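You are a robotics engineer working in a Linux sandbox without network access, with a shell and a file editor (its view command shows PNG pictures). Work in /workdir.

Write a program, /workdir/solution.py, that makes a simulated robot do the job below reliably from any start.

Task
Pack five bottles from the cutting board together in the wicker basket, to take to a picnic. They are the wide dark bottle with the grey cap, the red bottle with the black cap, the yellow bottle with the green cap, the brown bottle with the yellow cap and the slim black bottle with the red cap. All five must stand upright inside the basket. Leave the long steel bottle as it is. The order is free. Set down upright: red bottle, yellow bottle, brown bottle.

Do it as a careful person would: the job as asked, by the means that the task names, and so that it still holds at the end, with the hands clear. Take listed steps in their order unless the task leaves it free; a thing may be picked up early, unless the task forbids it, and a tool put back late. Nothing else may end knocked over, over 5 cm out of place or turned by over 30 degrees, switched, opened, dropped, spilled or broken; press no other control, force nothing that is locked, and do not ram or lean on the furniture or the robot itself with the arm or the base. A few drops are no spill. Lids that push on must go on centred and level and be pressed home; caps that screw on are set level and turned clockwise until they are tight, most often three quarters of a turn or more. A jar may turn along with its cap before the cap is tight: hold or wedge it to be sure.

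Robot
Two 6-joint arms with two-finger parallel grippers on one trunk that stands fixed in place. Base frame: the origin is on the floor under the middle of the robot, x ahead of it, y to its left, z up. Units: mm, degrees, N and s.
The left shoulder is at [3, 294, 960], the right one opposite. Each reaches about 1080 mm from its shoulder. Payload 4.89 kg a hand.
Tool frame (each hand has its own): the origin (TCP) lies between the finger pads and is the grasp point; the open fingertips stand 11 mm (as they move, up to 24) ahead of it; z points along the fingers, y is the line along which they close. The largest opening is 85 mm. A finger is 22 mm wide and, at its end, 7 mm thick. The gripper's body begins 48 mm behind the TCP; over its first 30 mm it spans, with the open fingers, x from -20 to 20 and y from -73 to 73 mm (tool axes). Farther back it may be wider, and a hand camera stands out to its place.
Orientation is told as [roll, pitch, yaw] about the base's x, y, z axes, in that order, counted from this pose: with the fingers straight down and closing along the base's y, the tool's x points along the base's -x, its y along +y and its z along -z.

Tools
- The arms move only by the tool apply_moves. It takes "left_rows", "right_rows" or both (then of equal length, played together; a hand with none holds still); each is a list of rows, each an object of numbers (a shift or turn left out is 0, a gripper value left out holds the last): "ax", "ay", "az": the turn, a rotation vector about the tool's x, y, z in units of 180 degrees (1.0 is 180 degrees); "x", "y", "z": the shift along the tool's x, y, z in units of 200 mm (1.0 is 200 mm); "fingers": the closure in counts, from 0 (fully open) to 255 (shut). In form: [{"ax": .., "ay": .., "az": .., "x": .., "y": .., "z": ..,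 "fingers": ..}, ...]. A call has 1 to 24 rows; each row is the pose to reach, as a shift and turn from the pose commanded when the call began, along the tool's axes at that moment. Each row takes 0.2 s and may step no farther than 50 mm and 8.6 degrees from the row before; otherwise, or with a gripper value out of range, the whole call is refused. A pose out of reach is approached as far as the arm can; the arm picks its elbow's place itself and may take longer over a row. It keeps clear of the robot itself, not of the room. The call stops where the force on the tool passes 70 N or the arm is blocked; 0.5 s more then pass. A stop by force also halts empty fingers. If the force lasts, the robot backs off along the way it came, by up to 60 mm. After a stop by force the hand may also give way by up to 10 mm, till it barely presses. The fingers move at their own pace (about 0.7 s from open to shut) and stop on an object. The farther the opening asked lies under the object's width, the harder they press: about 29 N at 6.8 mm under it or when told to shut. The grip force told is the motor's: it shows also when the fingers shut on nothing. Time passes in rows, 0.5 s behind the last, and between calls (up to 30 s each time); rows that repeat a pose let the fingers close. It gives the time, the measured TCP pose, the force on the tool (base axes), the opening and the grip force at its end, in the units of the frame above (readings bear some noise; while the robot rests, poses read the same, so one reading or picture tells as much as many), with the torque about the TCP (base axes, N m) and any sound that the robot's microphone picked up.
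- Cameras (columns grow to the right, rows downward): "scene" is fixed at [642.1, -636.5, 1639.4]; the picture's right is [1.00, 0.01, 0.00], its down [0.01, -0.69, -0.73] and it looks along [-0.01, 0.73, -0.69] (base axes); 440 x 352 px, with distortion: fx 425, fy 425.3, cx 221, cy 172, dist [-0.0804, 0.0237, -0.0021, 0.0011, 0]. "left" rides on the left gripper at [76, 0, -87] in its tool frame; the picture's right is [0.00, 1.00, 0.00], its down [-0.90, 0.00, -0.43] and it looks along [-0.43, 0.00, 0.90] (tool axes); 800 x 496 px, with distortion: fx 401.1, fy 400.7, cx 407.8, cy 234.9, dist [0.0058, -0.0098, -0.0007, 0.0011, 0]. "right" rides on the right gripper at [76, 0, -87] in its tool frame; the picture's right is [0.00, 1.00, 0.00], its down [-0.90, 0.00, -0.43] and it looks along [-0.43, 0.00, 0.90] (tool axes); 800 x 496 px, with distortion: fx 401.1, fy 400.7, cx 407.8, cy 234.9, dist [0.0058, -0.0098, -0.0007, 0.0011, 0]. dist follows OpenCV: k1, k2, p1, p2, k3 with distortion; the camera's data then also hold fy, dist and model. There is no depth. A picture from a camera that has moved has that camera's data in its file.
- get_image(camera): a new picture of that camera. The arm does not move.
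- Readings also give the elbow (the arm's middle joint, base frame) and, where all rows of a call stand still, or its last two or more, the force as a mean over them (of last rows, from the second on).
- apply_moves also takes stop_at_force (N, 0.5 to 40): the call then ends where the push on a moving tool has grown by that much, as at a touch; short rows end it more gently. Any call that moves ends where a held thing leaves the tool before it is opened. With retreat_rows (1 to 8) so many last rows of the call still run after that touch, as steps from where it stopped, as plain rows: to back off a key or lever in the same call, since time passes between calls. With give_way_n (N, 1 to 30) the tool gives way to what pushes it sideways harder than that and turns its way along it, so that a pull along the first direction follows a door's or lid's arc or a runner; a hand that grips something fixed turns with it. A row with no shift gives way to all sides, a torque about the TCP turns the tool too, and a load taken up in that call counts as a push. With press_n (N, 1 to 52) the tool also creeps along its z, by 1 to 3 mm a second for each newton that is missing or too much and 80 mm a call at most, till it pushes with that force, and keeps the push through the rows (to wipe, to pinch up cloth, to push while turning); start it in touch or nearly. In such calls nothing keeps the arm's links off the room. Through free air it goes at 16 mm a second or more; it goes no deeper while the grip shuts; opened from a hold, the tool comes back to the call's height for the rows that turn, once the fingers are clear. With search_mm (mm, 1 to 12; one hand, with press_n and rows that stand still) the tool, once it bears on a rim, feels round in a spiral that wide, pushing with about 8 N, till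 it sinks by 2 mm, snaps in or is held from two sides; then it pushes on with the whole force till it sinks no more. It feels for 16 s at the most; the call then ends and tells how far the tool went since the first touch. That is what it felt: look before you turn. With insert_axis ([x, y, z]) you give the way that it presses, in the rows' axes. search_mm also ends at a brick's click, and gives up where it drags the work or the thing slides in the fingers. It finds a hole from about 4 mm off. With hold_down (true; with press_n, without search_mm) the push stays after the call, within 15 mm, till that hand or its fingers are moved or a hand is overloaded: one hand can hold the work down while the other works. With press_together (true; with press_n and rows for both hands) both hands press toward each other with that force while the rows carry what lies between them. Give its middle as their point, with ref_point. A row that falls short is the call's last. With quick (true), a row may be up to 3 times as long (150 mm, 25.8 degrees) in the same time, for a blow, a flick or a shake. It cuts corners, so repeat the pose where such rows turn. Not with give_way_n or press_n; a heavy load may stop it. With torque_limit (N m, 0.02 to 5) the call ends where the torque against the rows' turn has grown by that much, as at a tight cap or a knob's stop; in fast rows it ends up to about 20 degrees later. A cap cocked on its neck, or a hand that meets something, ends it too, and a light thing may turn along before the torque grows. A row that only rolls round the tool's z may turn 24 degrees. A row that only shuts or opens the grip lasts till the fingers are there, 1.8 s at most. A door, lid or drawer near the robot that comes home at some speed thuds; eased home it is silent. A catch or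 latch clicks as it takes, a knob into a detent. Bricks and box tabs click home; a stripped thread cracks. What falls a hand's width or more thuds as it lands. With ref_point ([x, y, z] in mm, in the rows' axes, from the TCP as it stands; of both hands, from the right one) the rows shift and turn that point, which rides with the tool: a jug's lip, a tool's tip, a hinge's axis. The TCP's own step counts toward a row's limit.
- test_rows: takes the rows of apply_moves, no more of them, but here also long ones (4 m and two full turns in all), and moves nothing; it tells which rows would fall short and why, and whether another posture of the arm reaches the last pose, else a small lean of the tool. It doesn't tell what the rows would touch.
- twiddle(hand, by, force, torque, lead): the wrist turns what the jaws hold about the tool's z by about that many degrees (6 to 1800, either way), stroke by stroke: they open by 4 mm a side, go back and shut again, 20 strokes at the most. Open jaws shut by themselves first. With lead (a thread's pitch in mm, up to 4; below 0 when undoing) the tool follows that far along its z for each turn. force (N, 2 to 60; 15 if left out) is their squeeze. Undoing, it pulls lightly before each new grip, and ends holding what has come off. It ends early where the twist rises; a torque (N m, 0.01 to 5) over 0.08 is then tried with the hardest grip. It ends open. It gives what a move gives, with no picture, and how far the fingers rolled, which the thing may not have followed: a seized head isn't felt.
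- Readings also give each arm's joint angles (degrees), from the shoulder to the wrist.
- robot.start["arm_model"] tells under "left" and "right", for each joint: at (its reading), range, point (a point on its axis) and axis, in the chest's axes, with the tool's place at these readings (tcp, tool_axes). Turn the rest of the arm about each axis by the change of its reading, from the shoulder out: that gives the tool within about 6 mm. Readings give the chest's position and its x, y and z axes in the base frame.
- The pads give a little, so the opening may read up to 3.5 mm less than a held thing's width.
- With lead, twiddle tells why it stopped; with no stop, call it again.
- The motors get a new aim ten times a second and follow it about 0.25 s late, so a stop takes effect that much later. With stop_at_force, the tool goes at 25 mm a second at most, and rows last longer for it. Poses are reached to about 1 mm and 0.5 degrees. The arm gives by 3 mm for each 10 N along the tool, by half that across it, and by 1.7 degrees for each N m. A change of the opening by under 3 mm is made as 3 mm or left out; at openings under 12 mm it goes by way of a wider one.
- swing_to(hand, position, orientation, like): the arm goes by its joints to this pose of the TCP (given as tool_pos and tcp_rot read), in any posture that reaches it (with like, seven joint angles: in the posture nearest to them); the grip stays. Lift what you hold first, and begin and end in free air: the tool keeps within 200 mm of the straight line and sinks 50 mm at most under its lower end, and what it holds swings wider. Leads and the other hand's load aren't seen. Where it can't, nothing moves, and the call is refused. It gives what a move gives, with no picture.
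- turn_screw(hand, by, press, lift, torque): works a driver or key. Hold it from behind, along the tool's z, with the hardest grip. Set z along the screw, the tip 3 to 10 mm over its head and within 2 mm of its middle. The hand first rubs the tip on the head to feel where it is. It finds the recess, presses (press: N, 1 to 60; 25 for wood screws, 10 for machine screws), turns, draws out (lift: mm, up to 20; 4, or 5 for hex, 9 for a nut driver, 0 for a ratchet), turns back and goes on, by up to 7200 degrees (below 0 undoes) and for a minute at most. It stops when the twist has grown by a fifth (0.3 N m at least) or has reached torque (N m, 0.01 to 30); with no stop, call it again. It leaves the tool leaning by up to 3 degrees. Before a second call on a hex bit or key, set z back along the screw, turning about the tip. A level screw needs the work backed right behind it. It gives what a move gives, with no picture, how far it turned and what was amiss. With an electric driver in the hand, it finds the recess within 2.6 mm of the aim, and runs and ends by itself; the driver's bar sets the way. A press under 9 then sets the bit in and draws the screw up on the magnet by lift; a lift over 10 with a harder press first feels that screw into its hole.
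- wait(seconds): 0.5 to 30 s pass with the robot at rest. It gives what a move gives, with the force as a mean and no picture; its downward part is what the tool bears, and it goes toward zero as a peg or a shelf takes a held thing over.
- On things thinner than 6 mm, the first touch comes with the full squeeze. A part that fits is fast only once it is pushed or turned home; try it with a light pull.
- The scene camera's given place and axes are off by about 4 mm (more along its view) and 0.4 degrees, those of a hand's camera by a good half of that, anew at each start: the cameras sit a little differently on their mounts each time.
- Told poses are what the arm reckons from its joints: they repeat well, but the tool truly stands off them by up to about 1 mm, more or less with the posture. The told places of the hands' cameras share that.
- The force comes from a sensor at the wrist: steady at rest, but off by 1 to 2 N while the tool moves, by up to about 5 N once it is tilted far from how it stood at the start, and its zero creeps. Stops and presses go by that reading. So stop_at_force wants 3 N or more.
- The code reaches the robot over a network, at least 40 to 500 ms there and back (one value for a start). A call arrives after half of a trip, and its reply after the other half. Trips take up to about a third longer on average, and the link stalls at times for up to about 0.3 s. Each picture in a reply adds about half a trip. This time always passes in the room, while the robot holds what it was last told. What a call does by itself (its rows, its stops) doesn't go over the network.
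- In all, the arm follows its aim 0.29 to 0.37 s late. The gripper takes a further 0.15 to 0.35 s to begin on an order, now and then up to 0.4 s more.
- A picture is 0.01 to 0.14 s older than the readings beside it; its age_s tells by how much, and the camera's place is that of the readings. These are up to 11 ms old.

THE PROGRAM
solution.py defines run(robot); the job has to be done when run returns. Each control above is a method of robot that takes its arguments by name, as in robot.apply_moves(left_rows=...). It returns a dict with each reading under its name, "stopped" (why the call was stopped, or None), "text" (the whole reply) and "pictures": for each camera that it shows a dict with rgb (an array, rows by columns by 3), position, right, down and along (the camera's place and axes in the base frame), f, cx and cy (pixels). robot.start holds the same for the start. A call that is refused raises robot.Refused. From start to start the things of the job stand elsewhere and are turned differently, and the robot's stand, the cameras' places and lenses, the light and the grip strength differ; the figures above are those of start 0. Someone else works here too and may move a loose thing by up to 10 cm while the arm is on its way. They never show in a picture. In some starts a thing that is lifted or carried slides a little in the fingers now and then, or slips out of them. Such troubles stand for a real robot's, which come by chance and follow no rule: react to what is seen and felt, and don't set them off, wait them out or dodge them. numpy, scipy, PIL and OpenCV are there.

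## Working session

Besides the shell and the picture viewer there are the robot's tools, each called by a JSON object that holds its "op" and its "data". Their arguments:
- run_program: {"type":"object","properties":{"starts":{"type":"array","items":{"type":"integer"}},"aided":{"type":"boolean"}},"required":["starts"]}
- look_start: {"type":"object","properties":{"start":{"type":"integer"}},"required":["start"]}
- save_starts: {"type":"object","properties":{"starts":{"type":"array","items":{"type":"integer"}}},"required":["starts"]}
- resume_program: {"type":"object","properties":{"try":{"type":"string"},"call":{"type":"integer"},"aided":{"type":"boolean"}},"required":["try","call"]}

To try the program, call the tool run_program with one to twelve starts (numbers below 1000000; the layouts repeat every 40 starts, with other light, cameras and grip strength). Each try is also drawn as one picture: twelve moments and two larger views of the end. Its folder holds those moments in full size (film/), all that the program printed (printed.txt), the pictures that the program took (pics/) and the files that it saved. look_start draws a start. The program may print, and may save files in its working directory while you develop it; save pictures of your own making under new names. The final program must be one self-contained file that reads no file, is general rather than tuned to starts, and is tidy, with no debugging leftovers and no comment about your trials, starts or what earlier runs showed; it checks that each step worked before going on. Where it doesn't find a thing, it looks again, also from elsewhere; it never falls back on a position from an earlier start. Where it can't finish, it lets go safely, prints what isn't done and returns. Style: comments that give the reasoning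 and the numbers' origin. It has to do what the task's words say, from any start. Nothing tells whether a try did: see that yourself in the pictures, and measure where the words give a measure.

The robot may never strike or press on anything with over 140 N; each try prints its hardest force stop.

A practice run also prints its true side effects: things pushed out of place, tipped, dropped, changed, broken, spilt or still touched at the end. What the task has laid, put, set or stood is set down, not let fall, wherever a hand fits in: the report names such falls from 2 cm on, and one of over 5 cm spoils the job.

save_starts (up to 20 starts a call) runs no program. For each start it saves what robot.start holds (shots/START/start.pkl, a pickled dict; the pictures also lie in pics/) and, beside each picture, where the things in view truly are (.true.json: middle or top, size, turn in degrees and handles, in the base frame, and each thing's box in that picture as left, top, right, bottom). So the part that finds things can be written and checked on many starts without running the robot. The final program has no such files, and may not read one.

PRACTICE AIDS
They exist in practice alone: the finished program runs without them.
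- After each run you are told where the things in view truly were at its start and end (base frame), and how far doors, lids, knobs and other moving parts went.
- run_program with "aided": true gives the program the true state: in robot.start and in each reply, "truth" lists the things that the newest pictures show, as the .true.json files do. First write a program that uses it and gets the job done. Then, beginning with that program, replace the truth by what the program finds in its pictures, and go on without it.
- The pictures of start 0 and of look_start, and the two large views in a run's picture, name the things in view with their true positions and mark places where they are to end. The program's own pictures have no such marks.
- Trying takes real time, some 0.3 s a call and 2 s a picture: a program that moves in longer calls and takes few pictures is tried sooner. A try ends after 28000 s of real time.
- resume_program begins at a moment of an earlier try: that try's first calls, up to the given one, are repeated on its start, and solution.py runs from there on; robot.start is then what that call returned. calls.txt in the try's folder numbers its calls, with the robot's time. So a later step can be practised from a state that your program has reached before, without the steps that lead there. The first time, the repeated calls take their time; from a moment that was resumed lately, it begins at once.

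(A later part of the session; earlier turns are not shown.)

{"op": "run_program", "data": {"starts": [4020,4021,4022,4023,4024,4025,4026,4027,4028,4029], "aided": false}}

```text
start 4020: the program ran to its end; ended at 356 s after 130 calls; force stops 0; side effects: none; picture: runs/031_start4020/film.png
truly, at the start (base frame, mm): greens bottle middle [829.0, -105.0, 1005.0], turned -161.0 degrees; woven basket top [680.0, -140.0, 939.0], turned -90.0 degrees; hot sauce bottle middle [800.0, -17.0, 1009.0], turned 179.0 degrees; lemon juice bottle middle [634.0, 22.0, 1004.0], turned -114.0 degrees; sesame oil bottle middle [776.0, 95.0, 1009.0], turned -175.0 degrees; soy sauce bottle middle [894.0, 94.0, 1023.0], turned 26.0 degrees; woven basket middle [680.0, -140.0, 984.0], turned -90.0 degrees; freezer door middle [475.0, 494.0, 1319.0], turned to 0.0 degrees (shut 0.0, open 115.0); greens bottle cap middle [829.0, -105.0, 1072.0], turned -161.0 degrees
truly, at the end (base frame, mm): greens bottle middle [657.0, -161.0, 1011.0], turned -171.0 degrees; hot sauce bottle middle [717.0, -132.0, 1014.0], turned 159.0 degrees; lemon juice bottle middle [712.0, -201.0, 1009.0], turned -43.0 degrees; sesame oil bottle middle [712.0, -80.0, 1014.0], turned -125.0 degrees; soy sauce bottle middle [651.0, -82.0, 1029.0], turned 26.0 degrees; greens bottle cap middle [658.0, -161.0, 1078.0], turned -171.0 degrees; freezer door middle [475.0, 494.0, 1319.0], turned to 0.0 degrees (shut 0.0, open 115.0); woven basket middle [680.0, -140.0, 984.0], turned -90.0 degrees
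truly, parts that move: freezer door turns from 0 (shut) to 115 (open) degrees: 0 at the start, 0 to 0 on the way, 0 at the end; faucet spout turns from 0 (shut) to 95 (open) degrees: 0 at the start, 0 to 0 on the way, 0 at the end; faucet lever turns from 0 (shut) to 32 (open) degrees: -0 at the start, -0 to -0 on the way, -0 at the end
All five bottles stand in the basket.

start 4021: the program ran to its end; ended at 319 s after 127 calls; force stops 0; side effects: none; picture: runs/031_start4021/film.png
truly, at the start (base frame, mm): greens bottle middle [836.0, -61.0, 1005.0], turned -126.0 degrees; woven basket top [680.0, -90.0, 939.0], turned -90.0 degrees; hot sauce bottle middle [631.0, 60.0, 1009.0], turned -3.0 degrees; lemon juice bottle middle [855.0, 88.0, 1004.0], turned 15.0 degrees; sesame oil bottle middle [652.0, 166.0, 1009.0], turned 102.0 degrees; soy sauce bottle middle [750.0, 50.0, 1024.0], turned -90.0 degrees; freezer door middle [475.0, 544.0, 1319.0], turned to 0.0 degrees (shut 0.0, open 115.0); woven basket middle [680.0, -90.0, 984.0], turned -90.0 degrees
truly, at the end (base frame, mm): greens bottle middle [703.0, -63.0, 1011.0], turned -126.0 degrees; hot sauce bottle middle [645.0, -30.0, 1014.0], turned 67.0 degrees; lemon juice bottle middle [653.0, -150.0, 1009.0], turned 46.0 degrees; sesame oil bottle middle [645.0, -93.0, 1014.0], turned 82.0 degrees; soy sauce bottle middle [712.0, -137.0, 1029.0], turned -69.0 degrees; greens bottle cap middle [703.0, -63.0, 1078.0], turned -126.0 degrees; freezer door middle [475.0, 544.0, 1319.0], turned to 0.0 degrees (shut 0.0, open 115.0); woven basket middle [680.0, -90.0, 984.0], turned -90.0 degrees
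truly, parts that move: freezer door turns from 0 (shut) to 115 (open) degrees: 0 at the start, 0 to 0 on the way, 0 at the end; faucet spout turns from 0 (shut) to 95 (open) degrees: 0 at the start, 0 to 0 on the way, 0 at the end; faucet lever turns from 0 (shut) to 32 (open) degrees: -0 at the start, -0 to -0 on the way, -0 at the end; disposal switch turns from 0 (shut) to 44 (open) degrees: -0 at the start, -0 to -0 on the way, -0 at the end
All five bottles stand in the basket.

start 4022: the program ran to its end; ended at 329 s after 131 calls; force stops 0; side effects: none; picture: runs/031_start4022/film.png
truly, at the start (base frame, mm): greens bottle middle [807.0, -195.0, 1005.0], turned -89.0 degrees; woven basket top [680.0, -140.0, 939.0], turned -90.0 degrees; hot sauce bottle middle [677.0, 1.0, 1009.0], turned -76.0 degrees; lemon juice bottle middle [645.0, 95.0, 1004.0], turned -90.0 degrees; sesame oil bottle middle [864.0, -26.0, 1009.0], turned -31.0 degrees; soy sauce bottle middle [836.0, 110.0, 1024.0], turned 153.0 degrees; woven basket middle [680.0, -140.0, 984.0], turned -90.0 degrees; greens bottle cap middle [807.0, -195.0, 1072.0], turned -89.0 degrees; freezer door middle [475.0, 494.0, 1319.0], turned to 0.0 degrees (shut 0.0, open 115.0)
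truly, at the end (base frame, mm): greens bottle middle [701.0, -110.0, 1011.0], turned -89.0 degrees; hot sauce bottle middle [644.0, -79.0, 1014.0], turned -6.0 degrees; lemon juice bottle middle [649.0, -199.0, 1009.0], turned -106.0 degrees; sesame oil bottle middle [644.0, -143.0, 1014.0], turned -11.0 degrees; soy sauce bottle middle [707.0, -186.0, 1029.0], turned 171.0 degrees; greens bottle cap middle [701.0, -110.0, 1078.0], turned -89.0 degrees; freezer door middle [475.0, 494.0, 1319.0], turned to 0.0 degrees (shut 0.0, open 115.0); woven basket middle [680.0, -140.0, 984.0], turned -90.0 degrees
truly, parts that move: freezer door turns from 0 (shut) to 115 (open) degrees: 0 at the start, 0 to 0 on the way, 0 at the end; faucet spout turns from 0 (shut) to 95 (open) degrees: 0 at the start, 0 to 0 on the way, 0 at the end; faucet lever turns from 0 (shut) to 32 (open) degrees: -0 at the start, -0 to -0 on the way, -0 at the end; disposal switch turns from 0 (shut) to 44 (open) degrees: -0 at the start, -0 to -0 on the way, -0 at the end
All five bottles stand in the basket.

start 4023: the program ran to its end; ended at 311 s after 143 calls; force stops 0; side effects: none; picture: runs/031_start4023/film.png
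truly, at the start (base frame, mm): greens bottle middle [890.0, -74.0, 1005.0], turned -123.0 degrees; woven basket top [730.0, -40.0, 939.0], turned -90.0 degrees; hot sauce bottle middle [877.0, 114.0, 1009.0], turned -77.0 degrees; lemon juice bottle middle [740.0, 179.0, 1004.0], turned 0.0 degrees; sesame oil bottle middle [754.0, 104.0, 1009.0], turned -42.0 degrees; soy sauce bottle middle [891.0, 191.0, 1024.0], turned -17.0 degrees; freezer door middle [525.0, 594.0, 1319.0], turned to 0.0 degrees (shut 0.0, open 115.0)
truly, at the end (base frame, mm): greens bottle middle [709.0, -16.0, 1011.0], turned -44.0 degrees; hot sauce bottle middle [768.0, -43.0, 1014.0], turned -47.0 degrees; lemon juice bottle middle [763.0, -99.0, 1009.0], turned 10.0 degrees; sesame oil bottle middle [766.0, 19.0, 1014.0], turned -42.0 degrees; soy sauce bottle middle [703.0, -88.0, 1029.0], turned -37.0 degrees; greens bottle cap middle [709.0, -16.0, 1078.0], turned -44.0 degrees; woven basket middle [730.0, -40.0, 984.0], turned -90.0 degrees; freezer door middle [525.0, 594.0, 1319.0], turned to 0.0 degrees (shut 0.0, open 115.0)
truly, parts that move: freezer door turns from 0 (shut) to 115 (open) degrees: 0 at the start, 0 to 0 on the way, 0 at the end; faucet spout turns from 0 (shut) to 95 (open) degrees: 0 at the start, 0 to 0 on the way, 0 at the end; faucet lever turns from 0 (shut) to 32 (open) degrees: -0 at the start, -0 to -0 on the way, -0 at the end; disposal switch turns from 0 (shut) to 44 (open) degrees: -0 at the start, -0 to -0 on the way, -0 at the end
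All five bottles stand in the basket.

start 4024: the program ran to its end; ended at 434 s after 191 calls; force stops 0; side effects: none; picture: runs/031_start4024/film.png
truly, at the start (base frame, mm): greens bottle middle [844.0, -161.0, 1005.0], turned -19.0 degrees; woven basket top [680.0, -90.0, 939.0], turned -90.0 degrees; hot sauce bottle middle [715.0, 126.0, 1009.0], turned 94.0 degrees; lemon juice bottle middle [645.0, 145.0, 1004.0], turned -90.0 degrees; sesame oil bottle middle [856.0, -6.0, 1009.0], turned -19.0 degrees; soy sauce bottle middle [867.0, 155.0, 1024.0], turned 160.0 degrees; freezer door middle [475.0, 544.0, 1319.0], turned to 0.0 degrees (shut 0.0, open 115.0); woven basket middle [680.0, -90.0, 984.0], turned -90.0 degrees; greens bottle cap middle [844.0, -161.0, 1072.0], turned -19.0 degrees
truly, at the end (base frame, mm): greens bottle middle [703.0, -56.0, 1011.0], turned -19.0 degrees; woven basket top [680.0, -90.0, 939.0], turned -90.0 degrees; hot sauce bottle middle [645.0, -26.0, 1014.0], turned 175.0 degrees; lemon juice bottle middle [655.0, -151.0, 1009.0], turned -46.0 degrees; sesame oil bottle middle [643.0, -93.0, 1014.0], turned -36.0 degrees; soy sauce bottle middle [712.0, -132.0, 1029.0], turned -176.0 degrees; greens bottle cap middle [703.0, -56.0, 1078.0], turned -19.0 degrees; freezer door middle [475.0, 544.0, 1319.0], turned to 0.0 degrees (shut 0.0, open 115.0); woven basket middle [680.0, -90.0, 984.0], turned -90.0 degrees
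truly, parts that move: freezer door turns from 0 (shut) to 115 (open) degrees: 0 at the start, 0 to 0 on the way, 0 at the end; faucet lever turns from 0 (shut) to 32 (open) degrees: -0 at the start, -0 to -0 on the way, -0 at the end; faucet spout turns from 0 (shut) to 95 (open) degrees: 0 at the start, 0 to 0 on the way, 0 at the end
Looking again: the red bottle slipped out of the fingers.
Looking again: the red bottle slipped out of the fingers.
All five bottles stand in the basket.

start 4025: the program ran to its end; ended at 304 s after 131 calls; force stops 0; side effects: none; picture: runs/031_start4025/film.png
truly, at the start (base frame, mm): greens bottle middle [879.0, -160.0, 1005.0], turned 139.0 degrees; woven basket top [730.0, -140.0, 939.0], turned -90.0 degrees; hot sauce bottle middle [712.0, 20.0, 1009.0], turned 21.0 degrees; lemon juice bottle middle [704.0, 109.0, 1004.0], turned 15.0 degrees; sesame oil bottle middle [828.0, 99.0, 1009.0], turned 171.0 degrees; soy sauce bottle middle [896.0, -31.0, 1024.0], turned 2.0 degrees; woven basket middle [730.0, -140.0, 984.0], turned -90.0 degrees; freezer door middle [525.0, 494.0, 1319.0], turned to 0.0 degrees (shut 0.0, open 115.0); greens bottle cap middle [879.0, -160.0, 1072.0], turned 139.0 degrees; sweetener box middle [664.0, -645.0, 992.0], turned -98.0 degrees
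truly, at the end (base frame, mm): greens bottle middle [753.0, -107.0, 1011.0], turned 119.0 degrees; hot sauce bottle middle [693.0, -78.0, 1014.0], turned 91.0 degrees; lemon juice bottle middle [702.0, -199.0, 1009.0], turned 55.0 degrees; sesame oil bottle middle [693.0, -142.0, 1014.0], turned 151.0 degrees; soy sauce bottle middle [760.0, -181.0, 1029.0], turned 22.0 degrees; greens bottle cap middle [753.0, -107.0, 1078.0], turned 119.0 degrees; freezer door middle [525.0, 494.0, 1319.0], turned to 0.0 degrees (shut 0.0, open 115.0); woven basket middle [730.0, -140.0, 984.0], turned -90.0 degrees
truly, parts that move: freezer door turns from 0 (shut) to 115 (open) degrees: 0 at the start, 0 to 0 on the way, 0 at the end; disposal switch turns from 0 (shut) to 44 (open) degrees: -0 at the start, -0 to -0 on the way, -0 at the end; faucet lever turns from 0 (shut) to 32 (open) degrees: -0 at the start, -0 to -0 on the way, -0 at the end; faucet spout turns from 0 (shut) to 95 (open) degrees: 0 at the start, 0 to 0 on the way, 0 at the end
All five bottles stand in the basket.

start 4026: the program ran to its end; ended at 483 s after 170 calls; force stops 0; side effects: none; picture: runs/031_start4026/film.png
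truly, at the start (base frame, mm): greens bottle middle [537.0, -691.0, 1005.0], turned 137.0 degrees; hot sauce bottle middle [579.0, -455.0, 1009.0], turned -151.0 degrees; lemon juice bottle middle [610.0, -385.0, 1004.0], turned 62.0 degrees; sesame oil bottle middle [722.0, -483.0, 1009.0], turned -132.0 degrees; soy sauce bottle middle [694.0, -598.0, 1024.0], turned 170.0 degrees; sweetener box middle [49.0, -891.0, 992.0], turned -143.0 degrees; plastic cup middle [100.0, -1054.0, 975.0], turned -135.0 degrees; dish brush middle [254.0, -968.0, 935.0], turned -135.0 degrees; pasta server middle [7.0, -1059.0, 996.0], turned -133.0 degrees; greens bottle cap middle [537.0, -691.0, 1072.0], turned 137.0 degrees; freezer door middle [756.0, 14.0, 1319.0], turned to 0.0 degrees (shut 0.0, open 115.0); woven basket middle [453.0, -580.0, 984.0], turned -135.0 degrees; dish rack middle [71.0, -1166.0, 984.0], turned -135.0 degrees
truly, at the end (base frame, mm): greens bottle middle [494.0, -573.0, 1011.0], turned 137.0 degrees; hot sauce bottle middle [472.0, -509.0, 1014.0], turned -89.0 degrees; lemon juice bottle middle [390.0, -601.0, 1009.0], turned 82.0 degrees; sesame oil bottle middle [428.0, -556.0, 1014.0], turned -112.0 degrees; soy sauce bottle middle [446.0, -628.0, 1029.0], turned -170.0 degrees; greens bottle cap middle [494.0, -574.0, 1078.0], turned 137.0 degrees
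truly, parts that move: freezer door turns from 0 (shut) to 115 (open) degrees: 0 at the start, 0 to 0 on the way, 0 at the end; microwave start key slides from 0 (shut) to 3 (open) mm: -0 at the start, -0 to -0 on the way, -0 at the end; disposal switch turns from 0 (shut) to 44 (open) degrees: -0 at the start, -0 to -0 on the way, -0 at the end; faucet lever turns from 0 (shut) to 32 (open) degrees: -0 at the start, -0 to -0 on the way, -0 at the end; faucet spout turns from 0 (shut) to 95 (open) degrees: 0 at the start, 0 to 0 on the way, 0 at the end
Looking again: the yellow bottle slipped out of the fingers.
Looking again: the yellow bottle has slid to the fingertips.
All five bottles stand in the basket.

start 4027: the program ran to its end; ended at 370 s after 132 calls; force stops 0; side effects: none; picture: runs/031_start4027/film.png
truly, at the start (base frame, mm): greens bottle middle [814.0, -174.0, 1005.0], turned -87.0 degrees; hot sauce bottle middle [834.0, 76.0, 1009.0], turned -13.0 degrees; lemon juice bottle middle [638.0, 124.0, 1004.0], turned 99.0 degrees; sesame oil bottle middle [719.0, 144.0, 1009.0], turned 19.0 degrees; soy sauce bottle middle [928.0, 138.0, 1023.0], turned 44.0 degrees; sweetener box middle [614.0, -595.0, 992.0], turned -98.0 degrees; freezer door middle [475.0, 544.0, 1319.0], turned to 0.0 degrees (shut 0.0, open 115.0); kitchen timer dial middle [452.0, -910.0, 953.0], turned to 0.0 degrees (shut 0.0, open 330.0); pasta server middle [704.0, -744.0, 996.0], turned -88.0 degrees; kitchen timer middle [452.0, -910.0, 927.0], turned -90.0 degrees; woven basket middle [680.0, -90.0, 984.0], turned -90.0 degrees; dish soap spray bottle middle [525.0, -953.0, 1056.0], turned -152.0 degrees
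truly, at the end (base frame, mm): greens bottle middle [700.0, -68.0, 1011.0], turned -97.0 degrees; hot sauce bottle middle [640.0, -95.0, 1014.0], turned -33.0 degrees; lemon juice bottle middle [648.0, -149.0, 1009.0], turned 149.0 degrees; sesame oil bottle middle [646.0, -29.0, 1014.0], turned 89.0 degrees; soy sauce bottle middle [709.0, -142.0, 1029.0], turned 45.0 degrees; greens bottle cap middle [700.0, -68.0, 1078.0], turned -97.0 degrees; freezer door middle [475.0, 544.0, 1319.0], turned to 0.0 degrees (shut 0.0, open 115.0); woven basket middle [680.0, -90.0, 984.0], turned -90.0 degrees
truly, parts that move: freezer door turns from 0 (shut) to 115 (open) degrees: 0 at the start, 0 to 0 on the way, 0 at the end; kitchen timer dial turns from 0 (shut) to 330 (open) degrees: 0 at the start, 0 to 0 on the way, 0 at the end; faucet lever turns from 0 (shut) to 32 (open) degrees: -0 at the start, -0 to -0 on the way, -0 at the end; faucet spout turns from 0 (shut) to 95 (open) degrees: 0 at the start, 0 to 0 on the way, 0 at the end
All five bottles stand in the basket.

start 4028: the program ran to its end; ended at 287 s after 128 calls; force stops 0; side effects: none; picture: runs/031_start4028/film.png
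truly, at the start (base frame, mm): greens bottle middle [855.0, -33.0, 1005.0], turned 9.0 degrees; woven basket top [680.0, -40.0, 939.0], turned -90.0 degrees; hot sauce bottle middle [845.0, 184.0, 1009.0], turned 133.0 degrees; lemon juice bottle middle [645.0, 195.0, 1004.0], turned -90.0 degrees; sesame oil bottle middle [722.0, 193.0, 1009.0], turned -162.0 degrees; soy sauce bottle middle [836.0, 73.0, 1024.0], turned -166.0 degrees; woven basket middle [680.0, -40.0, 984.0], turned -90.0 degrees; freezer door middle [475.0, 594.0, 1319.0], turned to 0.0 degrees (shut 0.0, open 115.0); greens bottle cap middle [856.0, -33.0, 1072.0], turned 9.0 degrees
truly, at the end (base frame, mm): greens bottle middle [702.0, -16.0, 1011.0], turned -1.0 degrees; hot sauce bottle middle [644.0, -43.0, 1014.0], turned 123.0 degrees; lemon juice bottle middle [650.0, -96.0, 1009.0], turned -50.0 degrees; sesame oil bottle middle [644.0, 19.0, 1014.0], turned -92.0 degrees; soy sauce bottle middle [712.0, -91.0, 1029.0], turned -156.0 degrees; greens bottle cap middle [703.0, -16.0, 1078.0], turned -1.0 degrees; woven basket middle [680.0, -40.0, 984.0], turned -90.0 degrees; freezer door middle [475.0, 594.0, 1319.0], turned to 0.0 degrees (shut 0.0, open 115.0)
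truly, parts that move: freezer door turns from 0 (shut) to 115 (open) degrees: 0 at the start, 0 to 0 on the way, 0 at the end; faucet lever turns from 0 (shut) to 32 (open) degrees: -0 at the start, -0 to -0 on the way, -0 at the end; faucet spout turns from 0 (shut) to 95 (open) degrees: 0 at the start, 0 to 0 on the way, 0 at the end
All five bottles stand in the basket.

start 4029: the program ran to its end; ended at 464 s after 190 calls; force stops 0; side effects: none; picture: runs/031_start4029/film.png
truly, at the start (base frame, mm): greens bottle middle [844.0, 44.0, 1005.0], turned 19.0 degrees; woven basket top [680.0, -40.0, 939.0], turned -90.0 degrees; hot sauce bottle middle [863.0, 144.0, 1009.0], turned 49.0 degrees; lemon juice bottle middle [645.0, 195.0, 1004.0], turned -90.0 degrees; sesame oil bottle middle [760.0, 223.0, 1009.0], turned 83.0 degrees; soy sauce bottle middle [651.0, 105.0, 1024.0], turned 97.0 degrees; freezer door middle [475.0, 594.0, 1319.0], turned to 0.0 degrees (shut 0.0, open 115.0); woven basket middle [680.0, -40.0, 984.0], turned -90.0 degrees
truly, at the end (base frame, mm): greens bottle middle [705.0, -8.0, 1011.0], turned 69.0 degrees; hot sauce bottle middle [643.0, 23.0, 1014.0], turned 39.0 degrees; lemon juice bottle middle [652.0, -101.0, 1009.0], turned -45.0 degrees; sesame oil bottle middle [646.0, -42.0, 1014.0], turned 75.0 degrees; soy sauce bottle middle [713.0, -80.0, 1029.0], turned 118.0 degrees; greens bottle cap middle [705.0, -8.0, 1078.0], turned 69.0 degrees; woven basket middle [680.0, -40.0, 984.0], turned -90.0 degrees; freezer door middle [475.0, 594.0, 1319.0], turned to 0.0 degrees (shut 0.0, open 115.0)
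truly, parts that move: freezer door turns from 0 (shut) to 115 (open) degrees: 0 at the start, 0 to 0 on the way, 0 at the end; disposal switch turns from 0 (shut) to 44 (open) degrees: -0 at the start, -0 to -0 on the way, -0 at the end; faucet lever turns from 0 (shut) to 32 (open) degrees: -0 at the start, -0 to -0 on the way, -0 at the end; faucet spout turns from 0 (shut) to 95 (open) degrees: 0 at the start, 0 to 0 on the way, 0 at the end
Looking again: the slim black bottle has slid to the fingertips.
Looking again: the slim black bottle slipped out of the fingers.
Looking again: the slim black bottle slipped out of the fingers.
All five bottles stand in the basket.
```

View /workdir/runs/031_start4026/film.png

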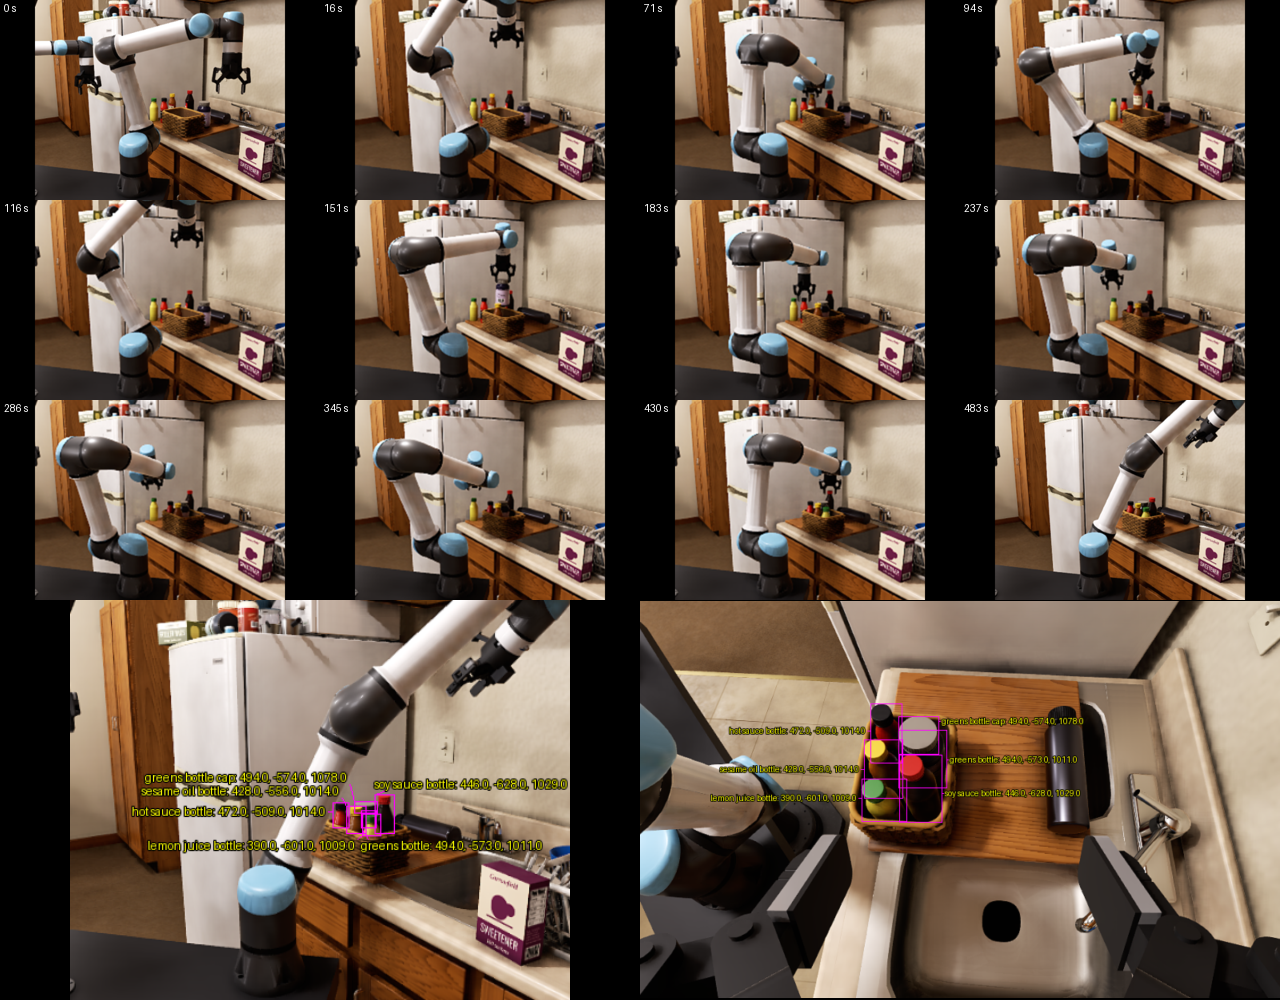

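```bash
cd /workdir && cmp solution.py runs/031_start4029/solution.py && cmp solution.py runs/028_start30/solution.py && echo same; F="runs/028_*/printed.txt runs/029_*/printed.txt runs/030_*/printed.txt runs/031_*/printed.txt"; echo "slips: $(cat $F | grep -c 'slipped out') in $(grep -l 'slipped out' $F | wc -l) tries"; echo "slides: $(cat $F | grep -c 'has slid') in $(grep -l 'has slid' $F | wc -l) tries"; echo "any: $(grep -l 'Looking again' $F | wc -l)"; cat $F | grep -v "slipped out\|has slid" | sort | uniq -c; grep -n "open(\|truth\|imwrite\|pickle\|import os" solution.py; grep -in "start [0-9]\|trial\|earlier run" solution.py; python3 -m pyflakes solution.py 2>&1 | head
```

```text
same
slips: 8 in 6 tries
slides: 5 in 5 tries
any: 7
     40 All five bottles stand in the basket.
python3.13: No module named pyflakes
```

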